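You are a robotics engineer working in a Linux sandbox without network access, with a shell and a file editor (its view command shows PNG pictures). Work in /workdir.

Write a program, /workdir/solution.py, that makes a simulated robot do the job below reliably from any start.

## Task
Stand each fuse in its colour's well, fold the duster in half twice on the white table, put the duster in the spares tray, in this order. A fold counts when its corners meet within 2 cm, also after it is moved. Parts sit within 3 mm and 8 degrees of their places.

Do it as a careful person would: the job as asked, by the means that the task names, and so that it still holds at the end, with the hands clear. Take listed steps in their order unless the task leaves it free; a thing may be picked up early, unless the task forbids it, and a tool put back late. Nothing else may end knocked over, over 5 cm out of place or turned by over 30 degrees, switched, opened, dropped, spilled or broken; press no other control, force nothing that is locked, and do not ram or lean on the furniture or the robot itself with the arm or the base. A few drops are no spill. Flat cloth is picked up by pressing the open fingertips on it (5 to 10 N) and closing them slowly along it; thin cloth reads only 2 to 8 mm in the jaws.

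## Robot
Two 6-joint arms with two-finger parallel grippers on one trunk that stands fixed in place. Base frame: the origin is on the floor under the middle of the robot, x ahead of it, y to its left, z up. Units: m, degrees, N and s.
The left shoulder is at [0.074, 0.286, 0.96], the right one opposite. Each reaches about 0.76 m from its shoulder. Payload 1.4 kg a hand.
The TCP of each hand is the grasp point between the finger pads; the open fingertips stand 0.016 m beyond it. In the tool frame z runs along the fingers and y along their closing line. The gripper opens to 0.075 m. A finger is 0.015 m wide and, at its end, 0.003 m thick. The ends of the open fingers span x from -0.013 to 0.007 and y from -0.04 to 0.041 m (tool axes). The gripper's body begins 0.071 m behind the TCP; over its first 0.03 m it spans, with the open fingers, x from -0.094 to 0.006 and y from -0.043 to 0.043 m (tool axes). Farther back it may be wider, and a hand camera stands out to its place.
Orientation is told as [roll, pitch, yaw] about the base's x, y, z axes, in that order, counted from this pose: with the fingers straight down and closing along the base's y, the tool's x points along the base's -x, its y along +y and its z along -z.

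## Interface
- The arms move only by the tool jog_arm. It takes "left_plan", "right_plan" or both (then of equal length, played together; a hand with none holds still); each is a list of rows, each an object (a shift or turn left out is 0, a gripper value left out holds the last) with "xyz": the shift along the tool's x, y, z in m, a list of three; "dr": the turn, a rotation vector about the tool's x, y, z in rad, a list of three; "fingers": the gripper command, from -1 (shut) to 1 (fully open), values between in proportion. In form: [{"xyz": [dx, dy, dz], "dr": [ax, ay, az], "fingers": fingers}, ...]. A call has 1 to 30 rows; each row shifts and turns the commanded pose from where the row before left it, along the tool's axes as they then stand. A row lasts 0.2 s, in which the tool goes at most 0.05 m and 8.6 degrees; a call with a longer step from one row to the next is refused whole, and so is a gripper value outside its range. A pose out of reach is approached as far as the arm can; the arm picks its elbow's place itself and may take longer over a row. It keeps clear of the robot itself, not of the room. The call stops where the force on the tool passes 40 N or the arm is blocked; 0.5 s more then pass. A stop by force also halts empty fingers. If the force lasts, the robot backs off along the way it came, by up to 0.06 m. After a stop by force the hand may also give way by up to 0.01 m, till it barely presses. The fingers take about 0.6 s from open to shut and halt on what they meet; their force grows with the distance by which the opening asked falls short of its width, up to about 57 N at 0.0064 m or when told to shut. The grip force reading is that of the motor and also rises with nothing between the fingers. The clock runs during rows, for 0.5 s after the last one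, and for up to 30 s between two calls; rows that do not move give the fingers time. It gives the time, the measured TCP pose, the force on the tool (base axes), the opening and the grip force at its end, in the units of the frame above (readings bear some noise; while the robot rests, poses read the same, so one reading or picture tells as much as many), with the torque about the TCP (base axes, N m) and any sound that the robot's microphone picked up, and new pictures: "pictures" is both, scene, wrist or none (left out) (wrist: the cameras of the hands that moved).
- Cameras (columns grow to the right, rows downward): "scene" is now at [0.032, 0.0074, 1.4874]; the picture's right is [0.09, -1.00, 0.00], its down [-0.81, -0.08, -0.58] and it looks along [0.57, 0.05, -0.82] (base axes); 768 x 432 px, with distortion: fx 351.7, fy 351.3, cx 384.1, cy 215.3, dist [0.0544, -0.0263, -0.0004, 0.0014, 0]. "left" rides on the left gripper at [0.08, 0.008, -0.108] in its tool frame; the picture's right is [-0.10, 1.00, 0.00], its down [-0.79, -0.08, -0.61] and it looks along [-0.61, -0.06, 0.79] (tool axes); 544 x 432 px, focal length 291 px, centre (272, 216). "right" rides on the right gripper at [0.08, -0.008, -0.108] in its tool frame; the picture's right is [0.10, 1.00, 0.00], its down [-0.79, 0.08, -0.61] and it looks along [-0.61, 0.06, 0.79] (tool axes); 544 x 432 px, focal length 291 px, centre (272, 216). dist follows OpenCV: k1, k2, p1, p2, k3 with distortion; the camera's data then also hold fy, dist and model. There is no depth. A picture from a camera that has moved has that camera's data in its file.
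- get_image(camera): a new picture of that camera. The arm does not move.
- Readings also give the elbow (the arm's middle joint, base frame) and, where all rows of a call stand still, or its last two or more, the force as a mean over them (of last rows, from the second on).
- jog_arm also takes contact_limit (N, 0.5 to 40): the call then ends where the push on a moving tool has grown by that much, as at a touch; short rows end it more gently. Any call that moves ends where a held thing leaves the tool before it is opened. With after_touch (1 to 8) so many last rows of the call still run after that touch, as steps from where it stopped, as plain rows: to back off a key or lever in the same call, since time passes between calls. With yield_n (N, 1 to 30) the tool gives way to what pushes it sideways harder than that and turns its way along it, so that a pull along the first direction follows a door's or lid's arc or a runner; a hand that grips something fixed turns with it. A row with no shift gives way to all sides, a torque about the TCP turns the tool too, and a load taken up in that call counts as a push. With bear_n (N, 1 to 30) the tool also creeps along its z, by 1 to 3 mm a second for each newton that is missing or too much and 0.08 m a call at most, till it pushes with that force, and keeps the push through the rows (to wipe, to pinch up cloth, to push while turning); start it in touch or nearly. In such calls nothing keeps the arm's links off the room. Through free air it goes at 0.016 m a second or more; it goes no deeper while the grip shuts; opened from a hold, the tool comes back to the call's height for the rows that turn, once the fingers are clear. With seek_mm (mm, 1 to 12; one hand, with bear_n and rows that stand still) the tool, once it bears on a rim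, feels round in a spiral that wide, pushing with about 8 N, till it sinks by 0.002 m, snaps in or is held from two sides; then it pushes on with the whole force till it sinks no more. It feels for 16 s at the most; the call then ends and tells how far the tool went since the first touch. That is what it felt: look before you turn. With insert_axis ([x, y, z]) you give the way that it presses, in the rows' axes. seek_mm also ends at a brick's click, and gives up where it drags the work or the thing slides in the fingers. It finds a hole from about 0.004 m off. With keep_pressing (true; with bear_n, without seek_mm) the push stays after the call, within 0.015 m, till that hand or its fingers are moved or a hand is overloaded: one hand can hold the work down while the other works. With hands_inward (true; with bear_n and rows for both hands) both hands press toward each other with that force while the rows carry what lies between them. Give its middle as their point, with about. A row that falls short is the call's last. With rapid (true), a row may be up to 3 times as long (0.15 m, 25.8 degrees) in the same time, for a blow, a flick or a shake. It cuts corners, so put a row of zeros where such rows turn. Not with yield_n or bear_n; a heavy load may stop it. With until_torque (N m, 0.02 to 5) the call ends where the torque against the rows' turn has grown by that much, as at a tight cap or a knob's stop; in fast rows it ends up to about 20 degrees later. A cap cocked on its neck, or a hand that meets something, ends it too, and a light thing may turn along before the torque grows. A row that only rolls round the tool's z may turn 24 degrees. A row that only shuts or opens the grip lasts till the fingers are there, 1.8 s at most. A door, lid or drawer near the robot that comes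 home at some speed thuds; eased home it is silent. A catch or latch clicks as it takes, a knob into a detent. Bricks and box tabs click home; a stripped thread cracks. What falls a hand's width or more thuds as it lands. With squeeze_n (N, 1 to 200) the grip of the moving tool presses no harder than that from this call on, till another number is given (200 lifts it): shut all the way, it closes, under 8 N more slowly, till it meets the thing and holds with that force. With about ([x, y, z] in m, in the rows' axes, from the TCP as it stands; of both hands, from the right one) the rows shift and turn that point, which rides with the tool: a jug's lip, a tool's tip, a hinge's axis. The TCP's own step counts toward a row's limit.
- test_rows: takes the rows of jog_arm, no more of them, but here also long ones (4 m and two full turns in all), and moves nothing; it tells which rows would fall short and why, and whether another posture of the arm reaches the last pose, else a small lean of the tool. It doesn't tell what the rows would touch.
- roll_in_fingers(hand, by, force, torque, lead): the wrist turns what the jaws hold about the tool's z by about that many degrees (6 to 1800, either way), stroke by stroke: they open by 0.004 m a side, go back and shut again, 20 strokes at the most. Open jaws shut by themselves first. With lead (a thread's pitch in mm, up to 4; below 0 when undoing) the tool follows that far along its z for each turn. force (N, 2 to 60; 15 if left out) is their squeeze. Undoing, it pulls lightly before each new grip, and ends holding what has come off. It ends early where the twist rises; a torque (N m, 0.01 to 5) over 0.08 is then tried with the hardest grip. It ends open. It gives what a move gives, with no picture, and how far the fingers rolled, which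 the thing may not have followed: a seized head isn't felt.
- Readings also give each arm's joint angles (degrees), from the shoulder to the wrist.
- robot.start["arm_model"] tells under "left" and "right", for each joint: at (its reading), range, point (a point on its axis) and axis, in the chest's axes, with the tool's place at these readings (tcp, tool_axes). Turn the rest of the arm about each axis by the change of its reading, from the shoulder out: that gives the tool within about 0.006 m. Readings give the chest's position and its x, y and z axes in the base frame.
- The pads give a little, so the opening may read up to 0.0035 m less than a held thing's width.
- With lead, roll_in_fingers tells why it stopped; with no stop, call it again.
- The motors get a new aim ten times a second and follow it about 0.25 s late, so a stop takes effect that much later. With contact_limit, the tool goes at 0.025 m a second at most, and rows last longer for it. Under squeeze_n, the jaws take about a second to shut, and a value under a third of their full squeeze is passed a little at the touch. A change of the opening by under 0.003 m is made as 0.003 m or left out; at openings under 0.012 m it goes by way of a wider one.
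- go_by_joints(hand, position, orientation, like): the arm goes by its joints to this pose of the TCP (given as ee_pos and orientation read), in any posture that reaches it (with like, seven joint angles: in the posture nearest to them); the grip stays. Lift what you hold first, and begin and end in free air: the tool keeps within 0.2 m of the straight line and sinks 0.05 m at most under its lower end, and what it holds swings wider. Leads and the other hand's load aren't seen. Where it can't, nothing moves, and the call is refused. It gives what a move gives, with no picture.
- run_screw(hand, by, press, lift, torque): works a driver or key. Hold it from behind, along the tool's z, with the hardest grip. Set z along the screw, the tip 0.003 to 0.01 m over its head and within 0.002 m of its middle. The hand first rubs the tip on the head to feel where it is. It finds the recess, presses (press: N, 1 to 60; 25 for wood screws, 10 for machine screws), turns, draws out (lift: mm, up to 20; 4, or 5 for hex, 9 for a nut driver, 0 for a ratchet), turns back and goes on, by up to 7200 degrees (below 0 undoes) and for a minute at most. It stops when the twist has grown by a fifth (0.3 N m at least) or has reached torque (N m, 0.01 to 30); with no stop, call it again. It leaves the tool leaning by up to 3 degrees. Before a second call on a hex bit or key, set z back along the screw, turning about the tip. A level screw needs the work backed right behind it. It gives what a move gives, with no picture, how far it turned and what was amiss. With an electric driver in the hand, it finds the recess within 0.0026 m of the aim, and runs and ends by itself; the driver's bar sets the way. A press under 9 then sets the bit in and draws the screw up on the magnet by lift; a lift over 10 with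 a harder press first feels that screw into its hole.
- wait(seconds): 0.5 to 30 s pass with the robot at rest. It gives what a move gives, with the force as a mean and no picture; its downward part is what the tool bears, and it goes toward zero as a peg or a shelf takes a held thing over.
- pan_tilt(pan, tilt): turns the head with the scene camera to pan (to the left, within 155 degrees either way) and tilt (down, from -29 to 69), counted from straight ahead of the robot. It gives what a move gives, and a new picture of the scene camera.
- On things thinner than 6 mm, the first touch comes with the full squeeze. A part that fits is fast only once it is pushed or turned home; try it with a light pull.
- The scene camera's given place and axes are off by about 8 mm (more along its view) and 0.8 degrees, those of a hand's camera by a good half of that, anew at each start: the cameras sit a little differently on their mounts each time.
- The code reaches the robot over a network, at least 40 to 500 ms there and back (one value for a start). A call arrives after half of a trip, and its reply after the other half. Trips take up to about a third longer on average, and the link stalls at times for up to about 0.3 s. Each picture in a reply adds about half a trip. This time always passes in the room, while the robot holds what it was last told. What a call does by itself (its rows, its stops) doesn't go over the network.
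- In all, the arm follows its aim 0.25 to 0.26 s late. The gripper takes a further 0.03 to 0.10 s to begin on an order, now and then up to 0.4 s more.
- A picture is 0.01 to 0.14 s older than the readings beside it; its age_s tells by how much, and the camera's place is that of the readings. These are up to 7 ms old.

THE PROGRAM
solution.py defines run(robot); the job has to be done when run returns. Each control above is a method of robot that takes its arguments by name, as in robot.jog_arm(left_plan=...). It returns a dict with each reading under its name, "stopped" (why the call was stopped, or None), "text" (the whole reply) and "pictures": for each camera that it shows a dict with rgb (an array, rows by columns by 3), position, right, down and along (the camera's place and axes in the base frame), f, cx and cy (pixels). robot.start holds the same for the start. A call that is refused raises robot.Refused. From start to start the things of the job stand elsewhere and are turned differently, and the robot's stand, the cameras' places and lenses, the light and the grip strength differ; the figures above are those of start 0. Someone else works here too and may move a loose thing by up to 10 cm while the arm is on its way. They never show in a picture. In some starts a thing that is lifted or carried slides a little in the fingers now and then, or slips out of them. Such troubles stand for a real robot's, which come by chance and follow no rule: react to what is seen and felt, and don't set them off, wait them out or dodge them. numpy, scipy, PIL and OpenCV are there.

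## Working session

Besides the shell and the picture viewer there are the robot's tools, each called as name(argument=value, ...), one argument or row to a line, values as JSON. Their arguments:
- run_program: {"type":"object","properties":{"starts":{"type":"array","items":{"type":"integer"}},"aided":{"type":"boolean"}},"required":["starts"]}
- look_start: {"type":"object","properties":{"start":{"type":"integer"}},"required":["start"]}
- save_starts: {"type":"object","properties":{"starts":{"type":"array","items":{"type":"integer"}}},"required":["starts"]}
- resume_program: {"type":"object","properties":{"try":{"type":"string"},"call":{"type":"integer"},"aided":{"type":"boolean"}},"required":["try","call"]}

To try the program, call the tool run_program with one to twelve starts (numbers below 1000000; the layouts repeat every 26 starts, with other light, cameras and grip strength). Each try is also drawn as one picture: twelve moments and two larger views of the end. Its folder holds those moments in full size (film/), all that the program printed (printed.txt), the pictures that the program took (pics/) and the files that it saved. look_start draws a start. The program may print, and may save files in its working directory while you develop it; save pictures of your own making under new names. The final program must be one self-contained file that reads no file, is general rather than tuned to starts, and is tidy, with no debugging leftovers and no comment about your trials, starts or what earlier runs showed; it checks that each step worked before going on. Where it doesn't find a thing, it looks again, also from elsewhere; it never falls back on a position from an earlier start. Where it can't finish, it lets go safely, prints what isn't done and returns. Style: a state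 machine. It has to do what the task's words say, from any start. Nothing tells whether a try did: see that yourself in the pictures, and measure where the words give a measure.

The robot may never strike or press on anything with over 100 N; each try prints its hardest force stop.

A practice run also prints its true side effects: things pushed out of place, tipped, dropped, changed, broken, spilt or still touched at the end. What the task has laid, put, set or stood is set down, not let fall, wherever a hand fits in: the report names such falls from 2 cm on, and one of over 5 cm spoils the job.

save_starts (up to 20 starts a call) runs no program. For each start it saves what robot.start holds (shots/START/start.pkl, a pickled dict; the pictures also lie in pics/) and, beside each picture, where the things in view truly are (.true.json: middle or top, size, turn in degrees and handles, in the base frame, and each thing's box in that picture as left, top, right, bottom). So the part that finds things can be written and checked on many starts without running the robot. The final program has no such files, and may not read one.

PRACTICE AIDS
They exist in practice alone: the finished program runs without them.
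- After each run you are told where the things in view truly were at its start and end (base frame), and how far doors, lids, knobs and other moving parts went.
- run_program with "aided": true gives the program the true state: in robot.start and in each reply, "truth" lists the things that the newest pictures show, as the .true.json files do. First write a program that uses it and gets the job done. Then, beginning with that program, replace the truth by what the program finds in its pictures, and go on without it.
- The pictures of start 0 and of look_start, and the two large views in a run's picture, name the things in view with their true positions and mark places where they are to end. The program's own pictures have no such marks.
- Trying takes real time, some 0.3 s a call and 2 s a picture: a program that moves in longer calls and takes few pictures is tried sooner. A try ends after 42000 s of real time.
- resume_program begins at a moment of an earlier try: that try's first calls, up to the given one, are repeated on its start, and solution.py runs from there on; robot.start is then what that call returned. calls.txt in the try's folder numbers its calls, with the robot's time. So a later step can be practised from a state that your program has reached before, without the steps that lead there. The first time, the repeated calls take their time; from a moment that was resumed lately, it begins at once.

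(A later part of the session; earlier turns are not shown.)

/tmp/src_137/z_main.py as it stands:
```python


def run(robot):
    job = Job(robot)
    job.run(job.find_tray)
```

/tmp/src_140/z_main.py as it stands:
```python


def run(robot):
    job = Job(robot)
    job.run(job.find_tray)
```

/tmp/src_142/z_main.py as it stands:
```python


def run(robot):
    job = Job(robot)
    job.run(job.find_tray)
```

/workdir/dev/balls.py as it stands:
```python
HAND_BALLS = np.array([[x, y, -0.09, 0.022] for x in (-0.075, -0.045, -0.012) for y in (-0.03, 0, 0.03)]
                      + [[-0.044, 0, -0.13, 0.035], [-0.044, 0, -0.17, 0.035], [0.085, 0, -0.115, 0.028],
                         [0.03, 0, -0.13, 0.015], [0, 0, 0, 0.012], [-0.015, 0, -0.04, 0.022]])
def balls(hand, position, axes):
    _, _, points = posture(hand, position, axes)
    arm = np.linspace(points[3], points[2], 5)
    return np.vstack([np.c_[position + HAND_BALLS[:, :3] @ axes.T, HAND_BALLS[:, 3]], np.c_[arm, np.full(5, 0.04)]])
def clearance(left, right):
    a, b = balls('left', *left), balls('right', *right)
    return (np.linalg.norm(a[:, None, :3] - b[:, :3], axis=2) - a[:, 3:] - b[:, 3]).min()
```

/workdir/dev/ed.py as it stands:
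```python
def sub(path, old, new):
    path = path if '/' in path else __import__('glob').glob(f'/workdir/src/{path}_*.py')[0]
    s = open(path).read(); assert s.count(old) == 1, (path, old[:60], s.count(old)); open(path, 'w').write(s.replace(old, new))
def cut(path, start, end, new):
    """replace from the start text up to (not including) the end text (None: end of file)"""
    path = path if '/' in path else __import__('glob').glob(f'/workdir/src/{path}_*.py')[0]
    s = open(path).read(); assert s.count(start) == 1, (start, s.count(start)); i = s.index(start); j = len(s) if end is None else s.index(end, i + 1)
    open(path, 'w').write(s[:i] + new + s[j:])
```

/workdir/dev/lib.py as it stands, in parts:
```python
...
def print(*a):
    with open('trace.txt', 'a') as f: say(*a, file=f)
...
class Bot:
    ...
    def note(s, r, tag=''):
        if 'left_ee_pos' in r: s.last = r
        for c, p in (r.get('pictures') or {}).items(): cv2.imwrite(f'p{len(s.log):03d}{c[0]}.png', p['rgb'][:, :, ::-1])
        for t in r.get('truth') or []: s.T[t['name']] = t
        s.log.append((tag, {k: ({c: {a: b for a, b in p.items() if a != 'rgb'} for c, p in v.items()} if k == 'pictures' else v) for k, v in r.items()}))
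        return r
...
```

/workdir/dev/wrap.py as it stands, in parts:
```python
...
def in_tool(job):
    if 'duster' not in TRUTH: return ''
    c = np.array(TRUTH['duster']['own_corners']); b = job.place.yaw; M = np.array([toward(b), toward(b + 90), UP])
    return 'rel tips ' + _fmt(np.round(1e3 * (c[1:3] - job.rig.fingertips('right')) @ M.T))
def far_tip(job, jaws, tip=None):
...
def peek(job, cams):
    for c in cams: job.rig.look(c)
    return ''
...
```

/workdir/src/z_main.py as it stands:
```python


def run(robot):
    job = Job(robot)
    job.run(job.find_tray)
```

```bash
cd /workdir && PYTHONPATH=dev python - <<'E'
from ed import sub
sub('e', """# The first fold (m): how far inside its corner each hand pinches, and how far behind and to the
# left of the free corner it comes down, so that the held corner falls onto that.
""", """# The first fold (m): how far inside its corner each hand pinches, and how far behind the free
# corner it comes down, so that the held corner falls onto that.
""")
E
python dev/build.py final && awk 'length>110' solution.py; grep -c "note(\|peek(\|truth\|in_tool(\|far_tip(" solution.py; python -m pyflakes solution.py 2>&1 | head; V=0 python dev/mock.py 3 c | tail -3; cp solution.py /tmp/solution_143.py; rm -rf /tmp/src_143; cp -r src /tmp/src_143; head -40 solution.py
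```

```text
2007 lines
0
python3.13: No module named pyflakes
"""Stand the fuses in their wells, fold the duster twice and lay it in the spares tray.

The job is a state machine (class Job, at the end). Both arms and all three cameras are first
calibrated against the coloured rings of the wells, so that everything afterwards is measured
and commanded in one frame, which is the base frame as far as it can be told.
"""
import collections
import copy
import itertools

import cv2
import numpy as np
from scipy import ndimage
from scipy.spatial.transform import Rotation

HANDS = ('left', 'right')
SIDE = {'left': 1, 'right': -1}
COLOURS = ('green', 'red', 'blue', 'yellow', 'white')
UP = np.array([0.0, 0.0, 1.0])

# The robot (m).
ARM_BASE = {'left': np.array([0.06, 0.3, 0.96]), 'right': np.array([0.06, -0.3, 0.96])}
SHOULDER_OFFSET, UPPER_ARM, FOREARM, WRIST_LINK = 0.02, 0.264, 0.2523, 0.0735
ELBOW_STRAIGHT = 13.76                        # the elbow's reading when the arm is straight
WRIST_IN_TOOL = np.array([-0.044, 0.0, -0.167])
CAMERA_IN_TOOL = np.array([0.08, 0.0, -0.108])
FINGERTIPS = np.array([0.002, 0.0, 0.016])
OPEN_APEXES = np.array([[0.0046, -0.0398, 0.0158], [0.0046, 0.0398, 0.0158]])  # as the camera sees
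FULL_OPENING = 0.075
JOINT_STIFFNESS = np.array([80.0, 80, 80, 40, 10, 10])      # N m per rad
STAND_FRONT, STAND_TOP = 0.165, 0.92          # the plate that carries the arms

# The things (m).
FUSE_LENGTH, FUSE_CAP, FUSE_BEVEL = 0.058, 0.014, 0.0003
FUSE_RADIUS, FUSE_BODY, FUSE_DOT = 0.011, 0.0108, 0.005     # radii of caps, body and coloured dot
RING_RADIUS, WELL_RADIUS, WELL_PITCH = 0.0211, 0.012, 0.051
WELL_TOP, WELL_FLOOR = 0.0222, 0.004          # over the table
TRAY_FRONT, TRAY_BACK, TRAY_HALF_WIDTH, TRAY_HEIGHT = -0.033, 0.287, 0.128, 0.03  # from the wells
TRAY_BAY = 0.158                              # from the wells to the middle of the duster's bay
TABLE_FRONT, TABLE_BACK, TABLE_RIGHT, TABLE_LEFT = -0.137, 0.46, -0.23, 0.83     # from the middle well
Traceback (most recent call last):
  File "/workdir/dev/mock.py", line 81, in <module>
    t=time.time(); run(Mock()); print('time',time.time()-t)
      ^^^^
NameError: name 'time' is not defined. Did you forget to import 'time'?
```

```bash
cd /workdir && sed -i '1i import time' dev/mock.py && V=0 python dev/mock.py 3 c 2>&1 | tail -4 | cut -c1-200; python - <<'E'
import ast,builtins
t=ast.parse(open('/workdir/solution.py').read())
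defs=set();used=set()
for n in ast.walk(t):
    if isinstance(n,(ast.FunctionDef,ast.ClassDef)): defs.add(n.name)
    if isinstance(n,ast.Name) and isinstance(n.ctx,ast.Load): used.add(n.id)
    if isinstance(n,ast.Attribute): used.add(n.attr)
for n in t.body:
    if isinstance(n,ast.Assign):
        for x in ast.walk(n.targets[0]):
            if isinstance(x,ast.Name): defs.add(x.id)
print('unused',[d for d in defs if d not in used])
E
```

```text
  File "/workdir/dev/mock.py", line 71, in cloth
    states=[l.split()[1] for l in open('states.txt')]
                                  ~~~~^^^^^^^^^^^^^^
FileNotFoundError: [Errno 2] No such file or directory: 'states.txt'
unused []
```

run_program(
  starts=[1690,1691,1692,1693,1694,1695,1696,1697,1698,1699,1700,1701],
)

```text
start 1690: the program ran to its end; ended at 647 s after 290 calls; force stops 0; side effects: none; picture: runs/143_start1690/film.png
truly, at the start (base frame, m): green spare fuse middle [0.397, -0.263, 0.769], turned -96.0 degrees; red spare fuse middle [0.496, -0.064, 0.769], turned -45.0 degrees; blue spare fuse middle [0.402, -0.377, 0.769], turned -85.0 degrees; yellow spare fuse middle [0.382, -0.162, 0.769], turned -106.0 degrees; white spare fuse middle [0.405, -0.336, 0.769], turned -78.0 degrees; duster middle [0.502, 0.25, 0.762], its own corners [[0.434, 0.33, 0.741], [0.428, 0.2, 0.768], [0.493, 0.147, 0.741], [0.597, 0.379, 0.741]], 29% lying open; white table top [0.581, 0.05, 0.74], turned -77.0 degrees; spares tray top [0.642, -0.243, 0.744], turned -77.0 degrees; spares tray middle [0.612, -0.25, 0.755], turned -77.0 degrees
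truly, at the end (base frame, m): green spare fuse middle [0.465, -0.178, 0.773], turned -96.0 degrees; red spare fuse middle [0.477, -0.228, 0.773], turned -2.0 degrees; blue spare fuse middle [0.489, -0.278, 0.773], turned -90.0 degrees; yellow spare fuse middle [0.499, -0.328, 0.773], turned -108.0 degrees; white spare fuse middle [0.51, -0.378, 0.773], turned -128.0 degrees; duster middle [0.638, -0.264, 0.751], its own corners [[0.57, -0.168, 0.746], [0.571, -0.155, 0.745], [0.571, -0.16, 0.749], [0.567, -0.169, 0.745]], 25% lying open; white table top [0.581, 0.05, 0.74], turned -77.0 degrees; spares tray top [0.642, -0.243, 0.744], turned -77.0 degrees; spares tray middle [0.612, -0.25, 0.755], turned -77.0 degrees
The job is done.

start 1691: the program ran to its end; ended at 525 s after 288 calls; force stops 0; side effects: none; picture: runs/143_start1691/film.png
truly, at the start (base frame, m): green spare fuse middle [0.306, -0.33, 0.769], turned -76.0 degrees; red spare fuse middle [0.301, -0.127, 0.769], turned -52.0 degrees; blue spare fuse middle [0.342, -0.467, 0.769], turned -68.0 degrees; yellow spare fuse middle [0.304, -0.233, 0.769], turned -93.0 degrees; white spare fuse middle [0.323, -0.42, 0.769], turned -92.0 degrees; duster middle [0.469, 0.184, 0.762], its own corners [[0.407, 0.269, 0.741], [0.392, 0.139, 0.768], [0.453, 0.082, 0.741], [0.573, 0.306, 0.741]], 29% lying open; white table top [0.533, -0.021, 0.74], turned -81.0 degrees; spares tray top [0.574, -0.318, 0.744], turned -81.0 degrees; spares tray middle [0.544, -0.323, 0.755], turned -81.0 degrees
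truly, at the end (base frame, m): green spare fuse middle [0.403, -0.241, 0.773], turned -76.0 degrees; red spare fuse middle [0.41, -0.291, 0.773], turned -52.0 degrees; blue spare fuse middle [0.418, -0.342, 0.773], turned -27.0 degrees; yellow spare fuse middle [0.425, -0.392, 0.773], turned -93.0 degrees; white spare fuse middle [0.433, -0.444, 0.773], turned -92.0 degrees; duster middle [0.566, -0.333, 0.751], its own corners [[0.501, -0.235, 0.746], [0.497, -0.227, 0.746], [0.497, -0.227, 0.751], [0.499, -0.237, 0.745]], 25% lying open; white table top [0.533, -0.021, 0.74], turned -81.0 degrees; spares tray top [0.574, -0.318, 0.744], turned -81.0 degrees; spares tray middle [0.544, -0.323, 0.755], turned -81.0 degrees
The job is done.

start 1692: the program ran to its end; ended at 546 s after 292 calls; force stops 0; side effects: none; picture: runs/143_start1692/film.png
truly, at the start (base frame, m): green spare fuse middle [0.388, -0.235, 0.769], turned -63.0 degrees; red spare fuse middle [0.471, -0.045, 0.769], turned -35.0 degrees; blue spare fuse middle [0.535, -0.426, 0.769], turned -95.0 degrees; yellow spare fuse middle [0.379, -0.176, 0.769], turned -88.0 degrees; white spare fuse middle [0.423, -0.347, 0.769], turned -59.0 degrees; duster middle [0.492, 0.272, 0.762], its own corners [[0.421, 0.349, 0.741], [0.42, 0.219, 0.768], [0.487, 0.169, 0.741], [0.581, 0.404, 0.741]], 29% lying open; white table top [0.579, 0.076, 0.74], turned -75.0 degrees; spares tray top [0.653, -0.215, 0.744], turned -75.0 degrees; spares tray middle [0.623, -0.223, 0.755], turned -75.0 degrees
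truly, at the end (base frame, m): green spare fuse middle [0.474, -0.157, 0.773], turned -65.0 degrees; red spare fuse middle [0.487, -0.207, 0.773], turned -35.0 degrees; blue spare fuse middle [0.5, -0.256, 0.773], turned -95.0 degrees; yellow spare fuse middle [0.513, -0.306, 0.773], turned -87.0 degrees; white spare fuse middle [0.526, -0.355, 0.773], turned -60.0 degrees; duster middle [0.651, -0.232, 0.749], its own corners [[0.58, -0.134, 0.746], [0.57, -0.134, 0.746], [0.571, -0.139, 0.753], [0.576, -0.136, 0.745]], 25% lying open; white table top [0.579, 0.076, 0.74], turned -75.0 degrees; spares tray top [0.653, -0.215, 0.744], turned -75.0 degrees; spares tray middle [0.623, -0.223, 0.755], turned -75.0 degrees
The job is done.

start 1693: the program ran to its end; ended at 544 s after 260 calls; force stops 0; side effects: none; picture: runs/143_start1693/film.png
truly, at the start (base frame, m): green spare fuse middle [0.298, -0.284, 0.769], turned -94.0 degrees; red spare fuse middle [0.269, -0.168, 0.769], turned -86.0 degrees; blue spare fuse middle [0.311, -0.423, 0.769], turned -100.0 degrees; yellow spare fuse middle [0.285, -0.218, 0.769], turned -92.0 degrees; white spare fuse middle [0.3, -0.333, 0.769], turned -75.0 degrees; duster middle [0.479, 0.199, 0.762], its own corners [[0.423, 0.288, 0.741], [0.398, 0.16, 0.768], [0.455, 0.098, 0.741], [0.592, 0.312, 0.741]], 29% lying open; white table top [0.527, -0.01, 0.74], turned -86.0 degrees; spares tray top [0.545, -0.31, 0.744], turned -86.0 degrees; spares tray middle [0.514, -0.312, 0.755], turned -86.0 degrees
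truly, at the end (base frame, m): green spare fuse middle [0.38, -0.219, 0.773], turned -133.0 degrees; red spare fuse middle [0.384, -0.271, 0.773], turned -137.0 degrees; blue spare fuse middle [0.387, -0.322, 0.773], turned -100.0 degrees; yellow spare fuse middle [0.391, -0.372, 0.773], turned -61.0 degrees; white spare fuse middle [0.396, -0.424, 0.773], turned -75.0 degrees; duster middle [0.543, -0.314, 0.749], its own corners [[0.446, -0.234, 0.747], [0.454, -0.23, 0.747], [0.452, -0.235, 0.75], [0.446, -0.235, 0.745]], 26% lying open; white table top [0.527, -0.01, 0.74], turned -86.0 degrees; spares tray top [0.545, -0.31, 0.744], turned -86.0 degrees; spares tray middle [0.514, -0.312, 0.755], turned -86.0 degrees
The job is done.

start 1694: the program ran to its end; ended at 576 s after 296 calls; force stops 0; side effects: none; picture: runs/143_start1694/film.png
truly, at the start (base frame, m): green spare fuse middle [0.323, -0.283, 0.769], turned -110.0 degrees; red spare fuse middle [0.284, -0.19, 0.769], turned -66.0 degrees; blue spare fuse middle [0.373, -0.461, 0.769], turned -56.0 degrees; yellow spare fuse middle [0.292, -0.111, 0.769], turned -104.0 degrees; white spare fuse middle [0.33, -0.337, 0.769], turned -80.0 degrees; duster middle [0.428, 0.215, 0.762], its own corners [[0.36, 0.296, 0.741], [0.353, 0.166, 0.768], [0.418, 0.112, 0.741], [0.524, 0.343, 0.741]], 29% lying open; white table top [0.504, 0.015, 0.74], turned -78.0 degrees; spares tray top [0.563, -0.28, 0.744], turned -78.0 degrees; spares tray middle [0.532, -0.286, 0.755], turned -78.0 degrees
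truly, at the end (base frame, m): green spare fuse middle [0.388, -0.212, 0.773], turned -136.0 degrees; red spare fuse middle [0.398, -0.263, 0.773], turned -87.0 degrees; blue spare fuse middle [0.408, -0.312, 0.773], turned -57.0 degrees; yellow spare fuse middle [0.419, -0.363, 0.773], turned -105.0 degrees; white spare fuse middle [0.429, -0.413, 0.773], turned -80.0 degrees; duster middle [0.565, -0.297, 0.749], its own corners [[0.47, -0.217, 0.747], [0.472, -0.217, 0.748], [0.473, -0.22, 0.753], [0.472, -0.22, 0.745]], 25% lying open; white table top [0.504, 0.015, 0.74], turned -78.0 degrees; spares tray top [0.563, -0.28, 0.744], turned -78.0 degrees; spares tray middle [0.533, -0.286, 0.755], turned -78.0 degrees
The job is done.

start 1695: the program ran to its end; ended at 537 s after 275 calls; force stops 0; side effects: none; picture: runs/143_start1695/film.png
truly, at the start (base frame, m): green spare fuse middle [0.278, -0.343, 0.769], turned -86.0 degrees; red spare fuse middle [0.401, -0.155, 0.769], turned -119.0 degrees; blue spare fuse middle [0.302, -0.462, 0.769], turned -82.0 degrees; yellow spare fuse middle [0.286, -0.249, 0.769], turned -69.0 degrees; white spare fuse middle [0.277, -0.414, 0.769], turned -82.0 degrees; duster middle [0.454, 0.16, 0.762], its own corners [[0.396, 0.248, 0.741], [0.374, 0.119, 0.768], [0.433, 0.059, 0.741], [0.563, 0.277, 0.741]], 29% lying open; white table top [0.508, -0.048, 0.74], turned -84.0 degrees; spares tray top [0.534, -0.346, 0.744], turned -84.0 degrees; spares tray middle [0.503, -0.35, 0.755], turned -84.0 degrees
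truly, at the end (base frame, m): green spare fuse middle [0.366, -0.261, 0.773], turned -117.0 degrees; red spare fuse middle [0.372, -0.312, 0.773], turned -119.0 degrees; blue spare fuse middle [0.377, -0.363, 0.773], turned -52.0 degrees; yellow spare fuse middle [0.383, -0.414, 0.773], turned -79.0 degrees; white spare fuse middle [0.388, -0.465, 0.773], turned -114.0 degrees; duster middle [0.534, -0.361, 0.748], its own corners [[0.444, -0.275, 0.747], [0.443, -0.283, 0.748], [0.441, -0.282, 0.754], [0.444, -0.277, 0.745]], 26% lying open; white table top [0.508, -0.048, 0.74], turned -84.0 degrees; spares tray top [0.534, -0.346, 0.744], turned -84.0 degrees; spares tray middle [0.504, -0.35, 0.755], turned -84.0 degrees
The job is done.

start 1696: the program ran to its end; ended at 588 s after 273 calls; force stops 0; side effects: none; picture: runs/143_start1696/film.png
truly, at the start (base frame, m): green spare fuse middle [0.244, -0.33, 0.769], turned -75.0 degrees; red spare fuse middle [0.279, -0.18, 0.769], turned -113.0 degrees; blue spare fuse middle [0.249, -0.452, 0.769], turned -67.0 degrees; yellow spare fuse middle [0.251, -0.22, 0.769], turned -80.0 degrees; white spare fuse middle [0.25, -0.405, 0.769], turned -85.0 degrees; duster middle [0.451, 0.155, 0.762], its own corners [[0.396, 0.244, 0.741], [0.37, 0.117, 0.768], [0.426, 0.054, 0.741], [0.565, 0.267, 0.741]], 29% lying open; white table top [0.497, -0.055, 0.74], turned -86.0 degrees; spares tray top [0.511, -0.355, 0.744], turned -86.0 degrees; spares tray middle [0.48, -0.357, 0.755], turned -86.0 degrees
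truly, at the end (base frame, m): green spare fuse middle [0.347, -0.263, 0.773], turned -143.0 degrees; red spare fuse middle [0.35, -0.313, 0.773], turned -134.0 degrees; blue spare fuse middle [0.353, -0.365, 0.773], turned -126.0 degrees; yellow spare fuse middle [0.357, -0.416, 0.773], turned -130.0 degrees; white spare fuse middle [0.36, -0.466, 0.773], turned -145.0 degrees; duster middle [0.509, -0.353, 0.749], its own corners [[0.414, -0.275, 0.746], [0.417, -0.275, 0.748], [0.415, -0.275, 0.749], [0.411, -0.277, 0.745]], 26% lying open; white table top [0.497, -0.055, 0.74], turned -86.0 degrees; spares tray top [0.511, -0.355, 0.744], turned -86.0 degrees; spares tray middle [0.48, -0.357, 0.755], turned -86.0 degrees
The job is done.

start 1697: the program ran to its end; ended at 863 s after 451 calls; force stops 0; side effects: none; picture: runs/143_start1697/film.png
truly, at the start (base frame, m): green spare fuse middle [0.346, -0.268, 0.769], turned -77.0 degrees; red spare fuse middle [0.345, -0.072, 0.769], turned -89.0 degrees; blue spare fuse middle [0.474, -0.442, 0.769], turned -98.0 degrees; yellow spare fuse middle [0.299, -0.18, 0.769], turned -73.0 degrees; white spare fuse middle [0.337, -0.315, 0.769], turned -67.0 degrees; duster middle [0.425, 0.256, 0.762], its own corners [[0.354, 0.333, 0.741], [0.354, 0.203, 0.768], [0.421, 0.153, 0.741], [0.514, 0.389, 0.741]], 29% lying open; white table top [0.513, 0.06, 0.74], turned -75.0 degrees; spares tray top [0.589, -0.23, 0.744], turned -75.0 degrees; spares tray middle [0.559, -0.238, 0.755], turned -75.0 degrees
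truly, at the end (base frame, m): green spare fuse middle [0.409, -0.172, 0.773], turned -109.0 degrees; red spare fuse middle [0.422, -0.222, 0.773], turned -89.0 degrees; blue spare fuse middle [0.437, -0.271, 0.773], turned -98.0 degrees; yellow spare fuse middle [0.449, -0.321, 0.773], turned -83.0 degrees; white spare fuse middle [0.463, -0.37, 0.773], turned -67.0 degrees; duster middle [0.45, 0.215, 0.743], its own corners [[0.375, 0.392, 0.745], [0.373, 0.036, 0.743], [0.37, 0.036, 0.741], [0.375, 0.401, 0.742]], 49% lying open; white table top [0.513, 0.06, 0.74], turned -75.0 degrees; spares tray top [0.589, -0.23, 0.744], turned -75.0 degrees; spares tray middle [0.559, -0.238, 0.755], turned -75.0 degrees
Stopped: could not lay the duster out
Not done: fold the duster twice; put the duster in the tray

start 1698: the program ran to its end; ended at 602 s after 304 calls; force stops 0; side effects: none; picture: runs/143_start1698/film.png
truly, at the start (base frame, m): green spare fuse middle [0.317, -0.218, 0.769], turned -60.0 degrees; red spare fuse middle [0.285, -0.092, 0.769], turned -85.0 degrees; blue spare fuse middle [0.364, -0.336, 0.769], turned -61.0 degrees; yellow spare fuse middle [0.292, -0.138, 0.769], turned -83.0 degrees; white spare fuse middle [0.337, -0.283, 0.769], turned -91.0 degrees; duster middle [0.402, 0.316, 0.762], its own corners [[0.329, 0.391, 0.741], [0.331, 0.261, 0.768], [0.4, 0.212, 0.741], [0.488, 0.45, 0.741]], 29% lying open; white table top [0.493, 0.121, 0.74], turned -74.0 degrees; spares tray top [0.575, -0.167, 0.744], turned -74.0 degrees; spares tray middle [0.545, -0.176, 0.755], turned -74.0 degrees
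truly, at the end (base frame, m): green spare fuse middle [0.394, -0.115, 0.773], turned -64.0 degrees; red spare fuse middle [0.409, -0.163, 0.773], turned -135.0 degrees; blue spare fuse middle [0.423, -0.212, 0.773], turned -66.0 degrees; yellow spare fuse middle [0.437, -0.261, 0.773], turned -83.0 degrees; white spare fuse middle [0.453, -0.311, 0.773], turned -90.0 degrees; duster middle [0.57, -0.177, 0.749], its own corners [[0.467, -0.1, 0.746], [0.476, -0.103, 0.748], [0.478, -0.103, 0.756], [0.468, -0.108, 0.745]], 26% lying open; white table top [0.493, 0.121, 0.74], turned -74.0 degrees; spares tray top [0.575, -0.167, 0.744], turned -74.0 degrees; spares tray middle [0.545, -0.176, 0.755], turned -74.0 degrees
The job is done.

start 1699: the program ran to its end; ended at 509 s after 269 calls; force stops 0; side effects: none; picture: runs/143_start1699/film.png
truly, at the start (base frame, m): green spare fuse middle [0.271, -0.331, 0.769], turned -81.0 degrees; red spare fuse middle [0.283, -0.128, 0.769], turned -116.0 degrees; blue spare fuse middle [0.303, -0.453, 0.769], turned -103.0 degrees; yellow spare fuse middle [0.26, -0.198, 0.769], turned -113.0 degrees; white spare fuse middle [0.3, -0.408, 0.769], turned -74.0 degrees; duster middle [0.437, 0.182, 0.762], its own corners [[0.376, 0.267, 0.741], [0.359, 0.138, 0.768], [0.42, 0.08, 0.741], [0.542, 0.303, 0.741]], 29% lying open; white table top [0.5, -0.024, 0.74], turned -82.0 degrees; spares tray top [0.538, -0.321, 0.744], turned -82.0 degrees; spares tray middle [0.507, -0.326, 0.755], turned -82.0 degrees
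truly, at the end (base frame, m): green spare fuse middle [0.367, -0.242, 0.773], turned -121.0 degrees; red spare fuse middle [0.374, -0.292, 0.773], turned -147.0 degrees; blue spare fuse middle [0.382, -0.344, 0.773], turned -104.0 degrees; yellow spare fuse middle [0.388, -0.394, 0.773], turned -163.0 degrees; white spare fuse middle [0.397, -0.444, 0.773], turned -124.0 degrees; duster middle [0.536, -0.329, 0.749], its own corners [[0.444, -0.248, 0.747], [0.443, -0.249, 0.748], [0.441, -0.252, 0.752], [0.445, -0.249, 0.745]], 26% lying open; white table top [0.5, -0.024, 0.74], turned -82.0 degrees; spares tray top [0.538, -0.321, 0.744], turned -82.0 degrees; spares tray middle [0.507, -0.326, 0.755], turned -82.0 degrees
The job is done.

start 1700: the program ran to its end; ended at 596 s after 285 calls; force stops 0; side effects: none; picture: runs/143_start1700/film.png
truly, at the start (base frame, m): green spare fuse middle [0.333, -0.297, 0.769], turned -60.0 degrees; red spare fuse middle [0.296, -0.118, 0.769], turned -77.0 degrees; blue spare fuse middle [0.362, -0.415, 0.769], turned -109.0 degrees; yellow spare fuse middle [0.31, -0.249, 0.769], turned -71.0 degrees; white spare fuse middle [0.34, -0.364, 0.769], turned -54.0 degrees; duster middle [0.413, 0.233, 0.762], its own corners [[0.342, 0.309, 0.741], [0.342, 0.179, 0.768], [0.41, 0.129, 0.741], [0.502, 0.366, 0.741]], 29% lying open; white table top [0.501, 0.037, 0.74], turned -75.0 degrees; spares tray top [0.577, -0.254, 0.744], turned -75.0 degrees; spares tray middle [0.547, -0.262, 0.755], turned -75.0 degrees
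truly, at the end (base frame, m): green spare fuse middle [0.397, -0.197, 0.773], turned -30.0 degrees; red spare fuse middle [0.41, -0.246, 0.773], turned -77.0 degrees; blue spare fuse middle [0.425, -0.296, 0.773], turned -79.0 degrees; yellow spare fuse middle [0.438, -0.345, 0.773], turned -70.0 degrees; white spare fuse middle [0.451, -0.394, 0.773], turned -53.0 degrees; duster middle [0.575, -0.271, 0.749], its own corners [[0.489, -0.191, 0.747], [0.49, -0.171, 0.745], [0.489, -0.175, 0.751], [0.489, -0.193, 0.745]], 26% lying open; white table top [0.501, 0.037, 0.74], turned -75.0 degrees; spares tray top [0.577, -0.254, 0.744], turned -75.0 degrees; spares tray middle [0.547, -0.262, 0.755], turned -75.0 degrees
The job is done.

start 1701: the program ran to its end; ended at 488 s after 267 calls; force stops 0; side effects: none; picture: runs/143_start1701/film.png
truly, at the start (base frame, m): green spare fuse middle [0.34, -0.308, 0.769], turned -90.0 degrees; red spare fuse middle [0.375, -0.114, 0.769], turned -90.0 degrees; blue spare fuse middle [0.396, -0.472, 0.769], turned -76.0 degrees; yellow spare fuse middle [0.33, -0.229, 0.769], turned -88.0 degrees; white spare fuse middle [0.348, -0.383, 0.769], turned -77.0 degrees; duster middle [0.446, 0.207, 0.762], its own corners [[0.376, 0.285, 0.741], [0.373, 0.155, 0.768], [0.44, 0.104, 0.741], [0.538, 0.338, 0.741]], 29% lying open; white table top [0.529, 0.009, 0.74], turned -76.0 degrees; spares tray top [0.597, -0.283, 0.744], turned -76.0 degrees; spares tray middle [0.567, -0.291, 0.755], turned -76.0 degrees
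truly, at the end (base frame, m): green spare fuse middle [0.419, -0.223, 0.773], turned -90.0 degrees; red spare fuse middle [0.431, -0.272, 0.773], turned -90.0 degrees; blue spare fuse middle [0.444, -0.322, 0.773], turned -76.0 degrees; yellow spare fuse middle [0.456, -0.372, 0.773], turned -88.0 degrees; white spare fuse middle [0.469, -0.42, 0.773], turned -77.0 degrees; duster middle [0.593, -0.293, 0.749], its own corners [[0.52, -0.194, 0.747], [0.521, -0.191, 0.747], [0.521, -0.197, 0.755], [0.518, -0.193, 0.745]], 25% lying open; white table top [0.529, 0.009, 0.74], turned -76.0 degrees; spares tray top [0.597, -0.283, 0.744], turned -76.0 degrees; spares tray middle [0.567, -0.291, 0.755], turned -76.0 degrees
The job is done.
```

```bash
cd /workdir; cat dev/fv.py; ls runs/143_start1697/pics | grep png | tr '\n' ' ' | sed 's/.png//g; s/_scene/s/g; s/_left/l/g; s/_right/r/g'
```

```text
"""fv.py RUN START a b [cams]: mosaic of a final run's pictures"""
import sys,glob,cv2,numpy as np,json,os
d=glob.glob(f'/workdir/runs/{sys.argv[1]}_start{sys.argv[2]}')[0]; a,b=int(sys.argv[3]),int(sys.argv[4]); ims=[]
for f in sorted(glob.glob(d+'/pics/*.png')):
    n,c=os.path.basename(f)[:-4].split('_')
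    if not a<=int(n)<=b or (len(sys.argv)>5 and c[0] not in sys.argv[5]): continue
    im=cv2.imread(f)
    if c=='scene': im=cv2.resize(im[110:290,180:407],(544,432),interpolation=cv2.INTER_CUBIC)
    cv2.putText(im,n+c[0],(5,25),0,0.9,(0,0,255),2); ims.append(cv2.resize(im,None,fx=0.6,fy=0.6,interpolation=cv2.INTER_AREA))
k=4
while len(ims)%k: ims.append(0*ims[0])
cv2.imwrite('/tmp/a.png',np.vstack([np.hstack(ims[i:i+k]) for i in range(0,len(ims),k)]))
000l 000r 000s 003s 004s 006r 009r 011r 014r 016r 019r 021r 025l 028l 030l 033l 035l 038s 040r 047r 062s 064r 071r 082s 084r 090r 098r 111s 113r 120r 130s 132r 138r 149s 150s 152l 153r 168s 175s 177l 178r 193s 198s 203s 208s 211l 212r 214l 215r 217l 218r 220l 221r 224s 229s 234s 239s 244s 247l 248r 250l 251r 253l 254r 256l 257r 260s 265s 270s 275s 280s 283l 284r 288s 293s 298s 303s 308s 311l 312r 316s 321s 326s 331s 336s 339l 340r 342l 343r 346s 351s 353l 354r 368s 371s 376s 378l 379r 381l 382r 388l 389r 398s 400l 401r 413s 417s 421s 426s 428l 429r 441s 446s 449l 450r 454s 459s 462l 463r 467s 472s 475l 476r 480s 
```

View /workdir/runs/143_start1697/film.png

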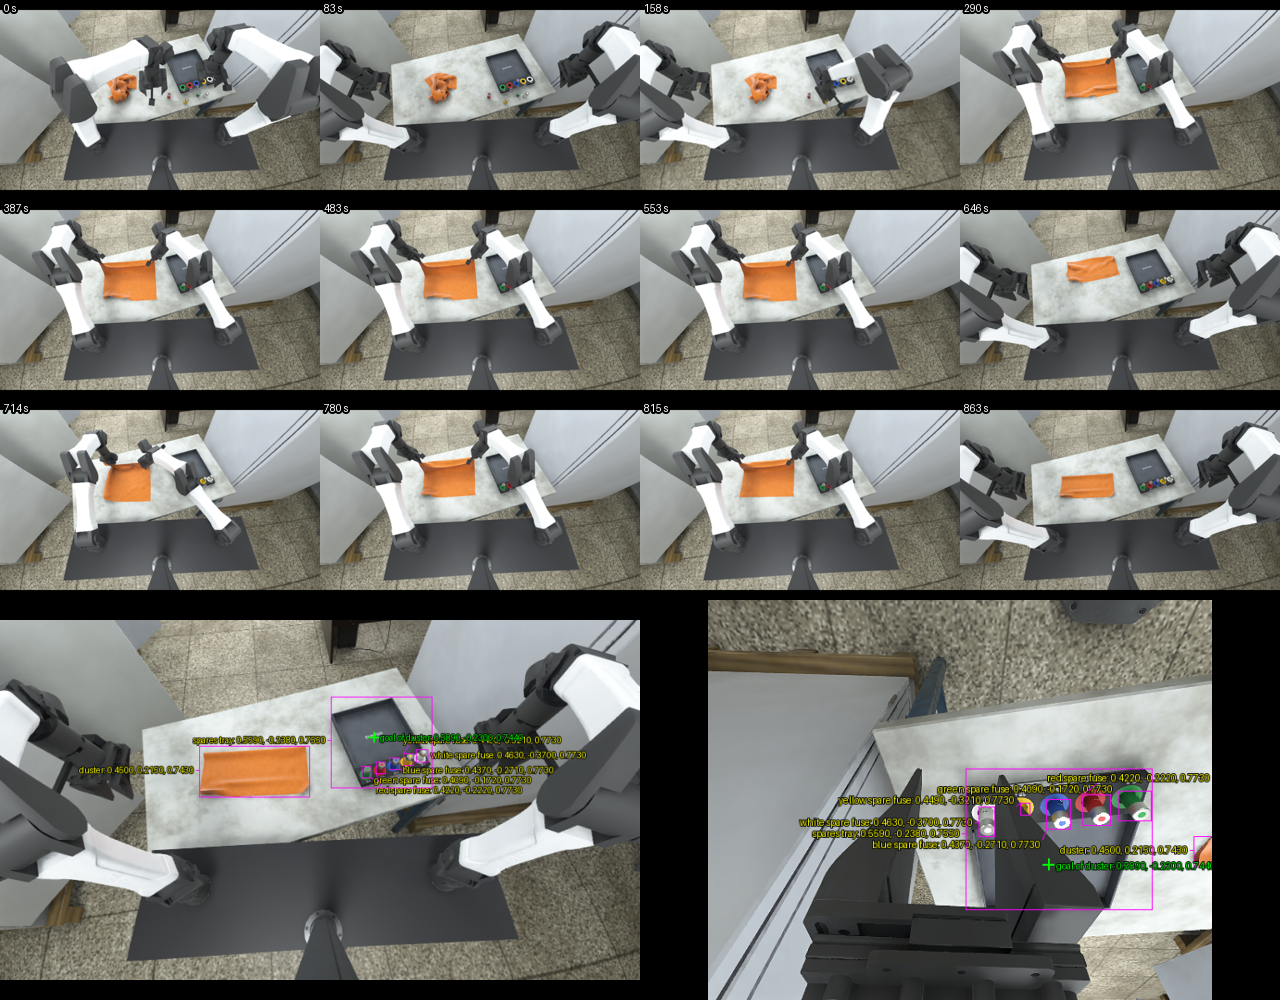

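```bash
cd /workdir && python dev/fv.py 143 1697 149 351 s; cp /tmp/a.png /tmp/b.png; python dev/fv.py 143 1697 352 480 s
```

```text
(no output)
```

View /tmp/b.png

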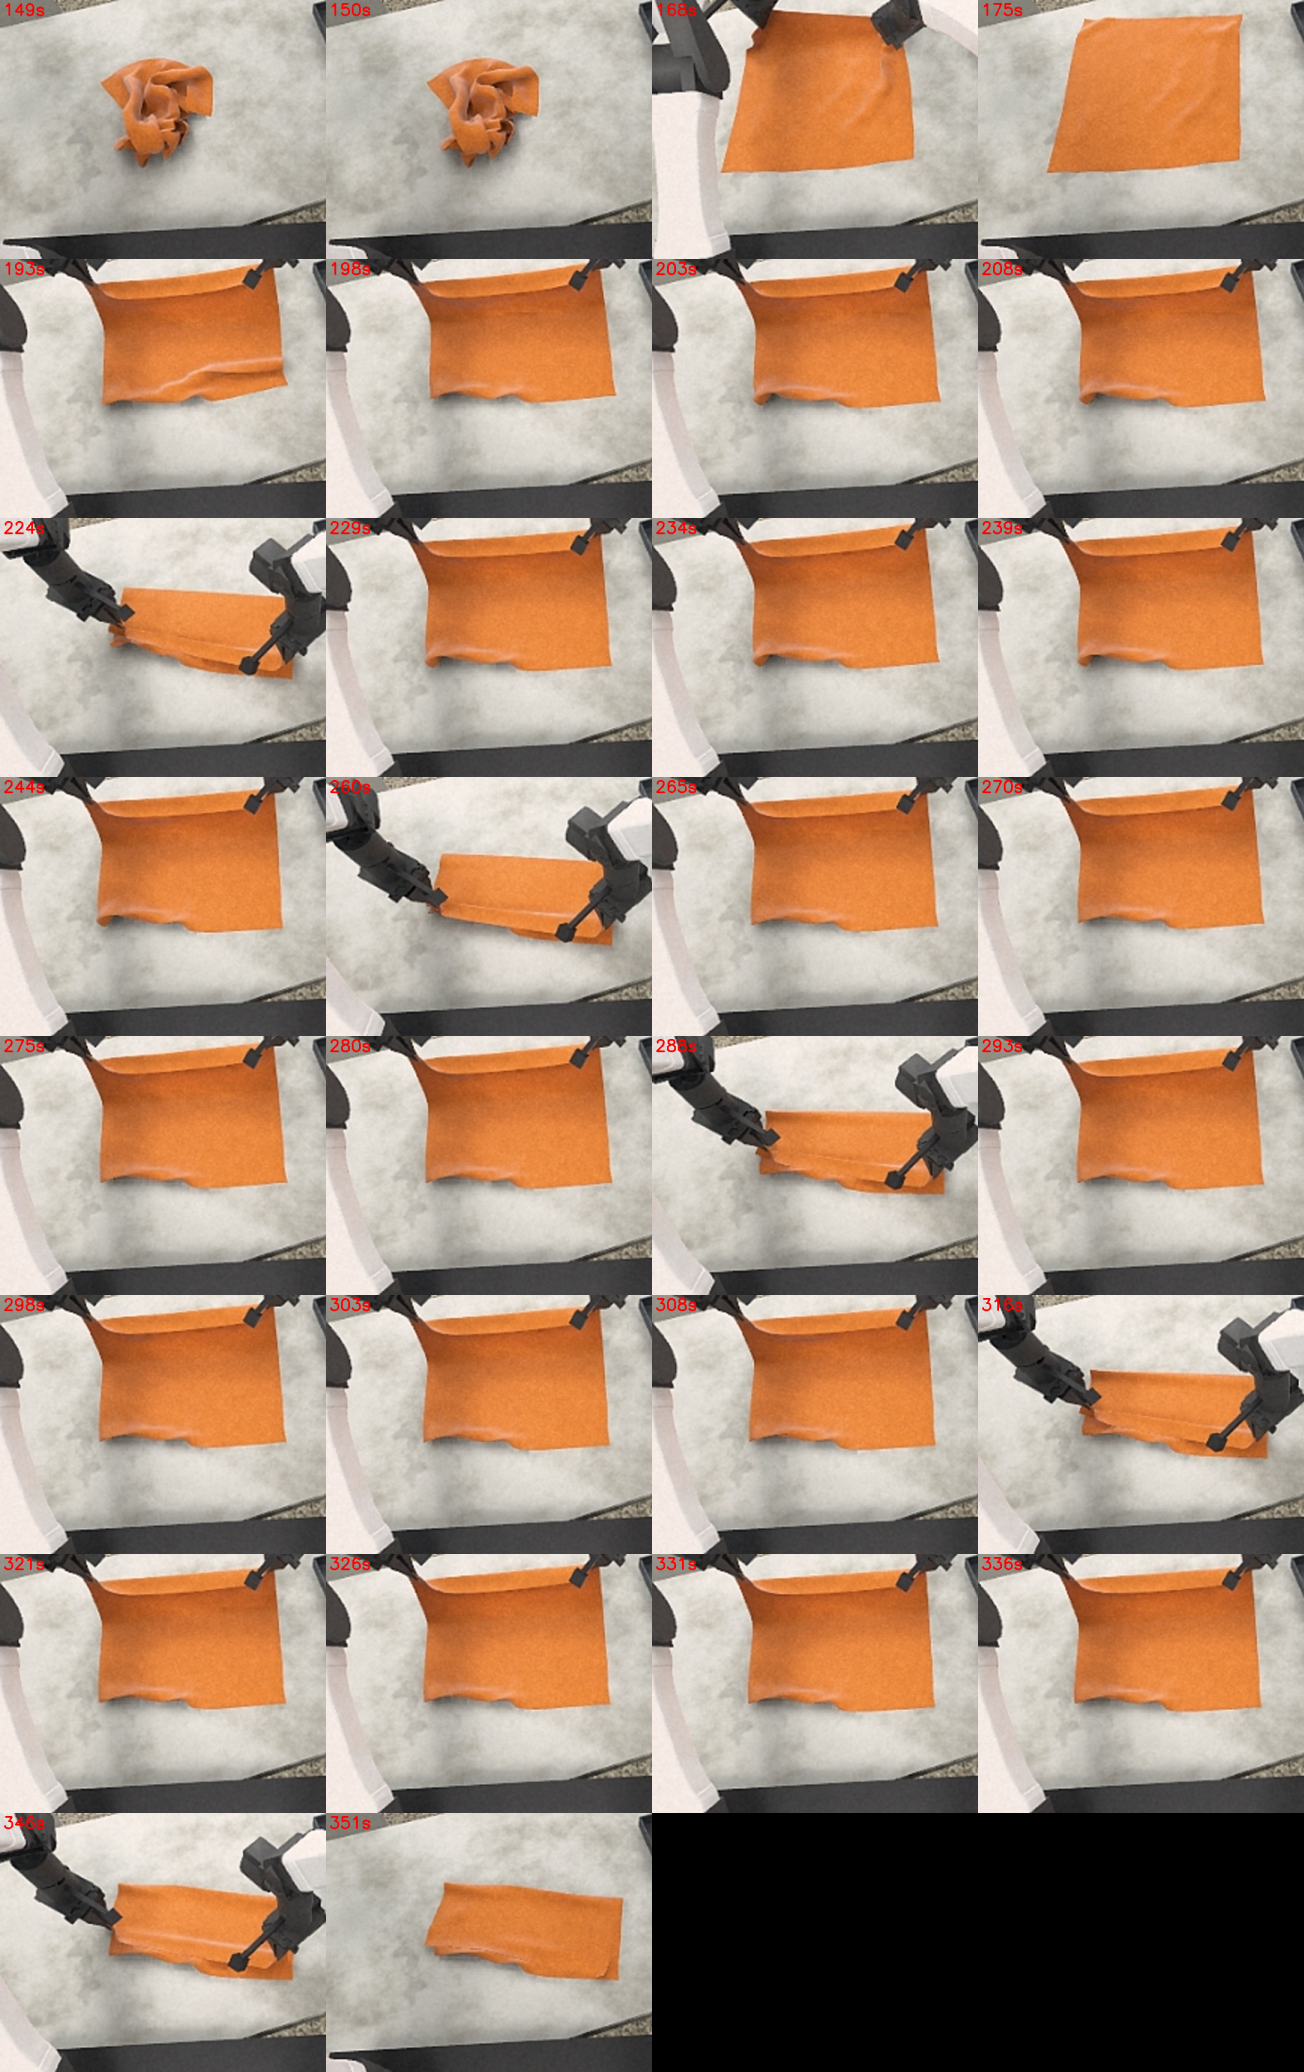

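View /tmp/a.png

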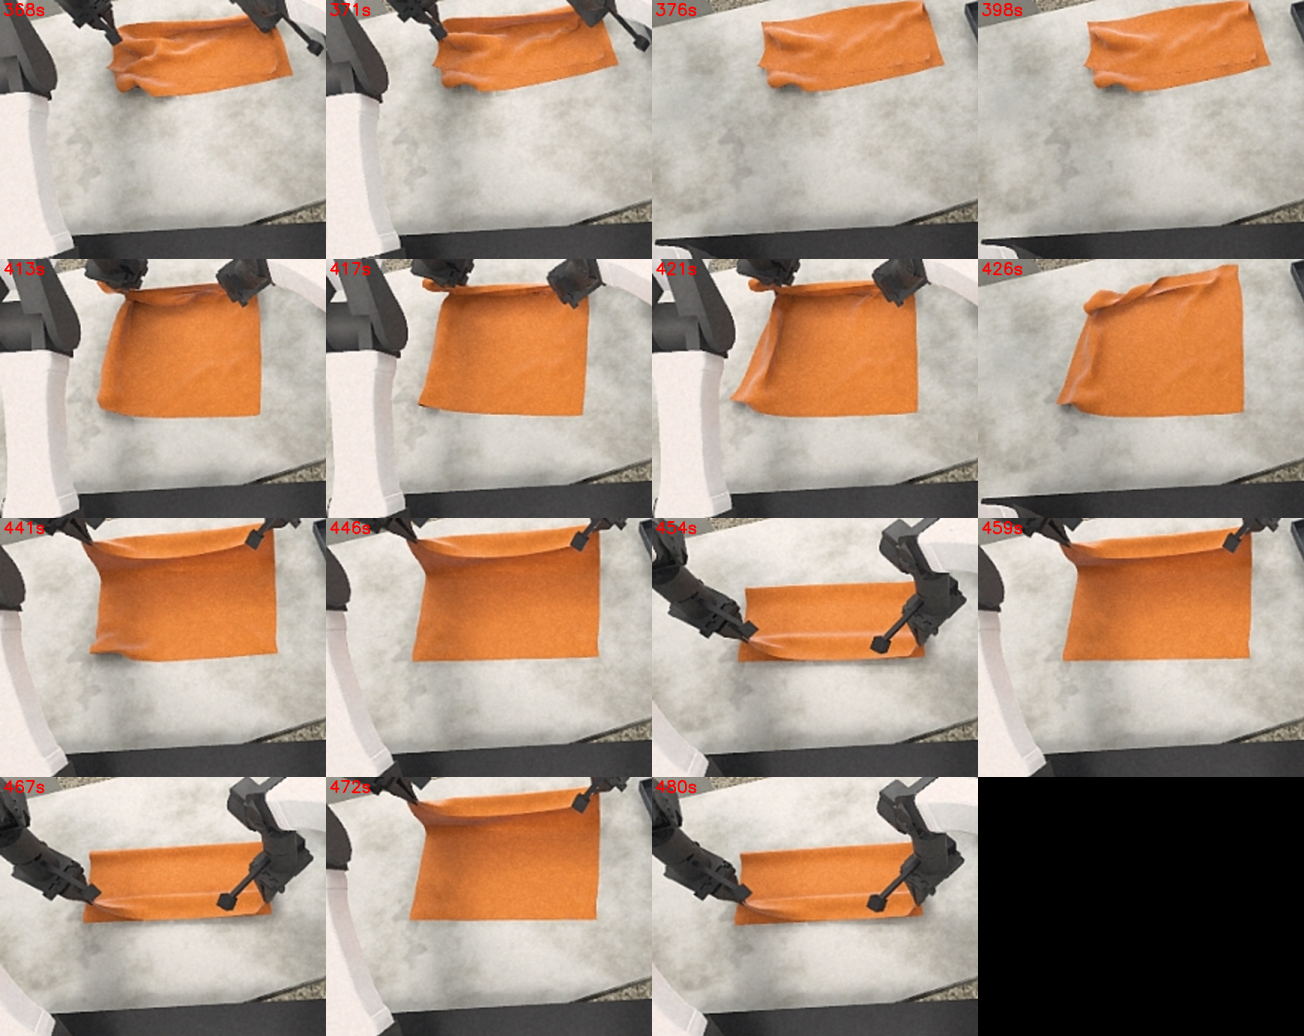

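```bash
cd /workdir && ls runs/143_start1700/pics | grep png | tr '\n' ' ' | sed 's/.png//g; s/_scene/s/g; s/_left/l/g; s/_right/r/g'; echo; for f in runs/1[1-4]*_start*/trace.txt; do awk -v f=$f '/^laid/{c=$NF; s=s" "int(1000*c); if(c>0.014)b=1} END{if(b)print f, s}' $f; done | sed 's/runs.//; s/.trace.txt//' | cut -c1-120; cat dev/build.py
```

```text
000l 000r 000s 003s 004s 006r 009r 011r 014r 016r 019r 021r 025l 028l 031l 033l 036l 038s 040r 047r 062s 064r 071r 081r 095s 097r 105r 117s 119r 127r 138r 149s 151r 158r 170s 171s 173l 174r 187s 192s 194l 195r 208s 211l 212r 215s 220s 222l 223r 244l 245r 253r 267s 269r 271l 290s 298r 314s 320s 
117_start1303  45 18 6
118_start1357  52 4 3 4 4
132_start1560  5 92 82 73
132_start1561  2 4 37 19
132_start1562  10 33 23 4 27 21 22 20 26 24 21 22
132_start1563  3 21 21 21 3 5 3 5
132_start1565  4 24 36 31 24 23 24 23
132_start1566  14 13
132_start1567  6 17 12 17
132_start1569  3 27 29 29
132_start1577  5 28 39 2 5 4 3 30
133_start1359  25 12
135_start1586  19 23 24 25 4
135_start1594  18 4
136_start1618  17 15 15 13
136_start1623  15 16 15 13
141_start1592  27 19 3
141_start1646  18 16 14 17 18 16 16 15 15 15 16 16
"""build.py [final] | [resume=RUN:CALL] [start=state] [stop=state] [extra=file]"""
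import sys,glob,re,ast,pickle
opt=dict((a.split('=',1)+[''])[:2] for a in sys.argv[1:])
parts=[open(f).read() for f in sorted(glob.glob('/workdir/src/[a-y]_*.py'))]
src=''.join(parts)
if 'final' in opt:
    src+=open('/workdir/src/z_main.py').read()
    drop=set()
    for n in ast.walk(ast.parse(src)):
        if isinstance(n,ast.Expr) and isinstance(n.value,ast.Call) and getattr(n.value.func,'id','')=='note': drop|=set(range(n.lineno,n.end_lineno+1))
    src=''.join(l for i,l in enumerate(src.splitlines(True),1) if i not in drop)
else:
    if 'extra' in opt: src+=''.join('\n'+open('/workdir/dev/'+f+'.py').read() for f in opt['extra'].split(','))
    blobs={}
    for item in filter(None,opt.get('resume','').split(',')):
        r,c=item.split(':'); d=(glob.glob(f'/workdir/runs/{r}') or glob.glob(f'/workdir/runs/{r}*'))[0]
        rows=[l.split() for l in open(d+'/states.txt')]
        row=[x for x in rows if (x[0]==c or x[1]==c)][-1 if c.isdigit() else 0]; call=int(row[0])
        L=pickle.load(open(d+'/log.pkl','rb')); call=max([k for k in L if k<=call and 'clock' in L[k][2]] or [call]); key=L[call][2]['clock'] if call in L else float(row[3])
        blobs[key]=(call,row[2]); print('resume',d[9:],'call',call,row[1])
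    src+=open('/workdir/dev/wrap.py').read()+f"\nRESUME={blobs!r}\nSTART_STATE={opt.get('start')!r}\nSTOP_STATE={opt.get('stop')!r}\nVARIANT={opt.get('v')!r}\n"
compile(src,'solution.py','exec'); open('/workdir/solution.py','w').write(src); print(len(src.splitlines()),'lines')
```

```bash
cd /workdir && python dev/fv.py 143 1700 195 400
```

```text
(no output)
```

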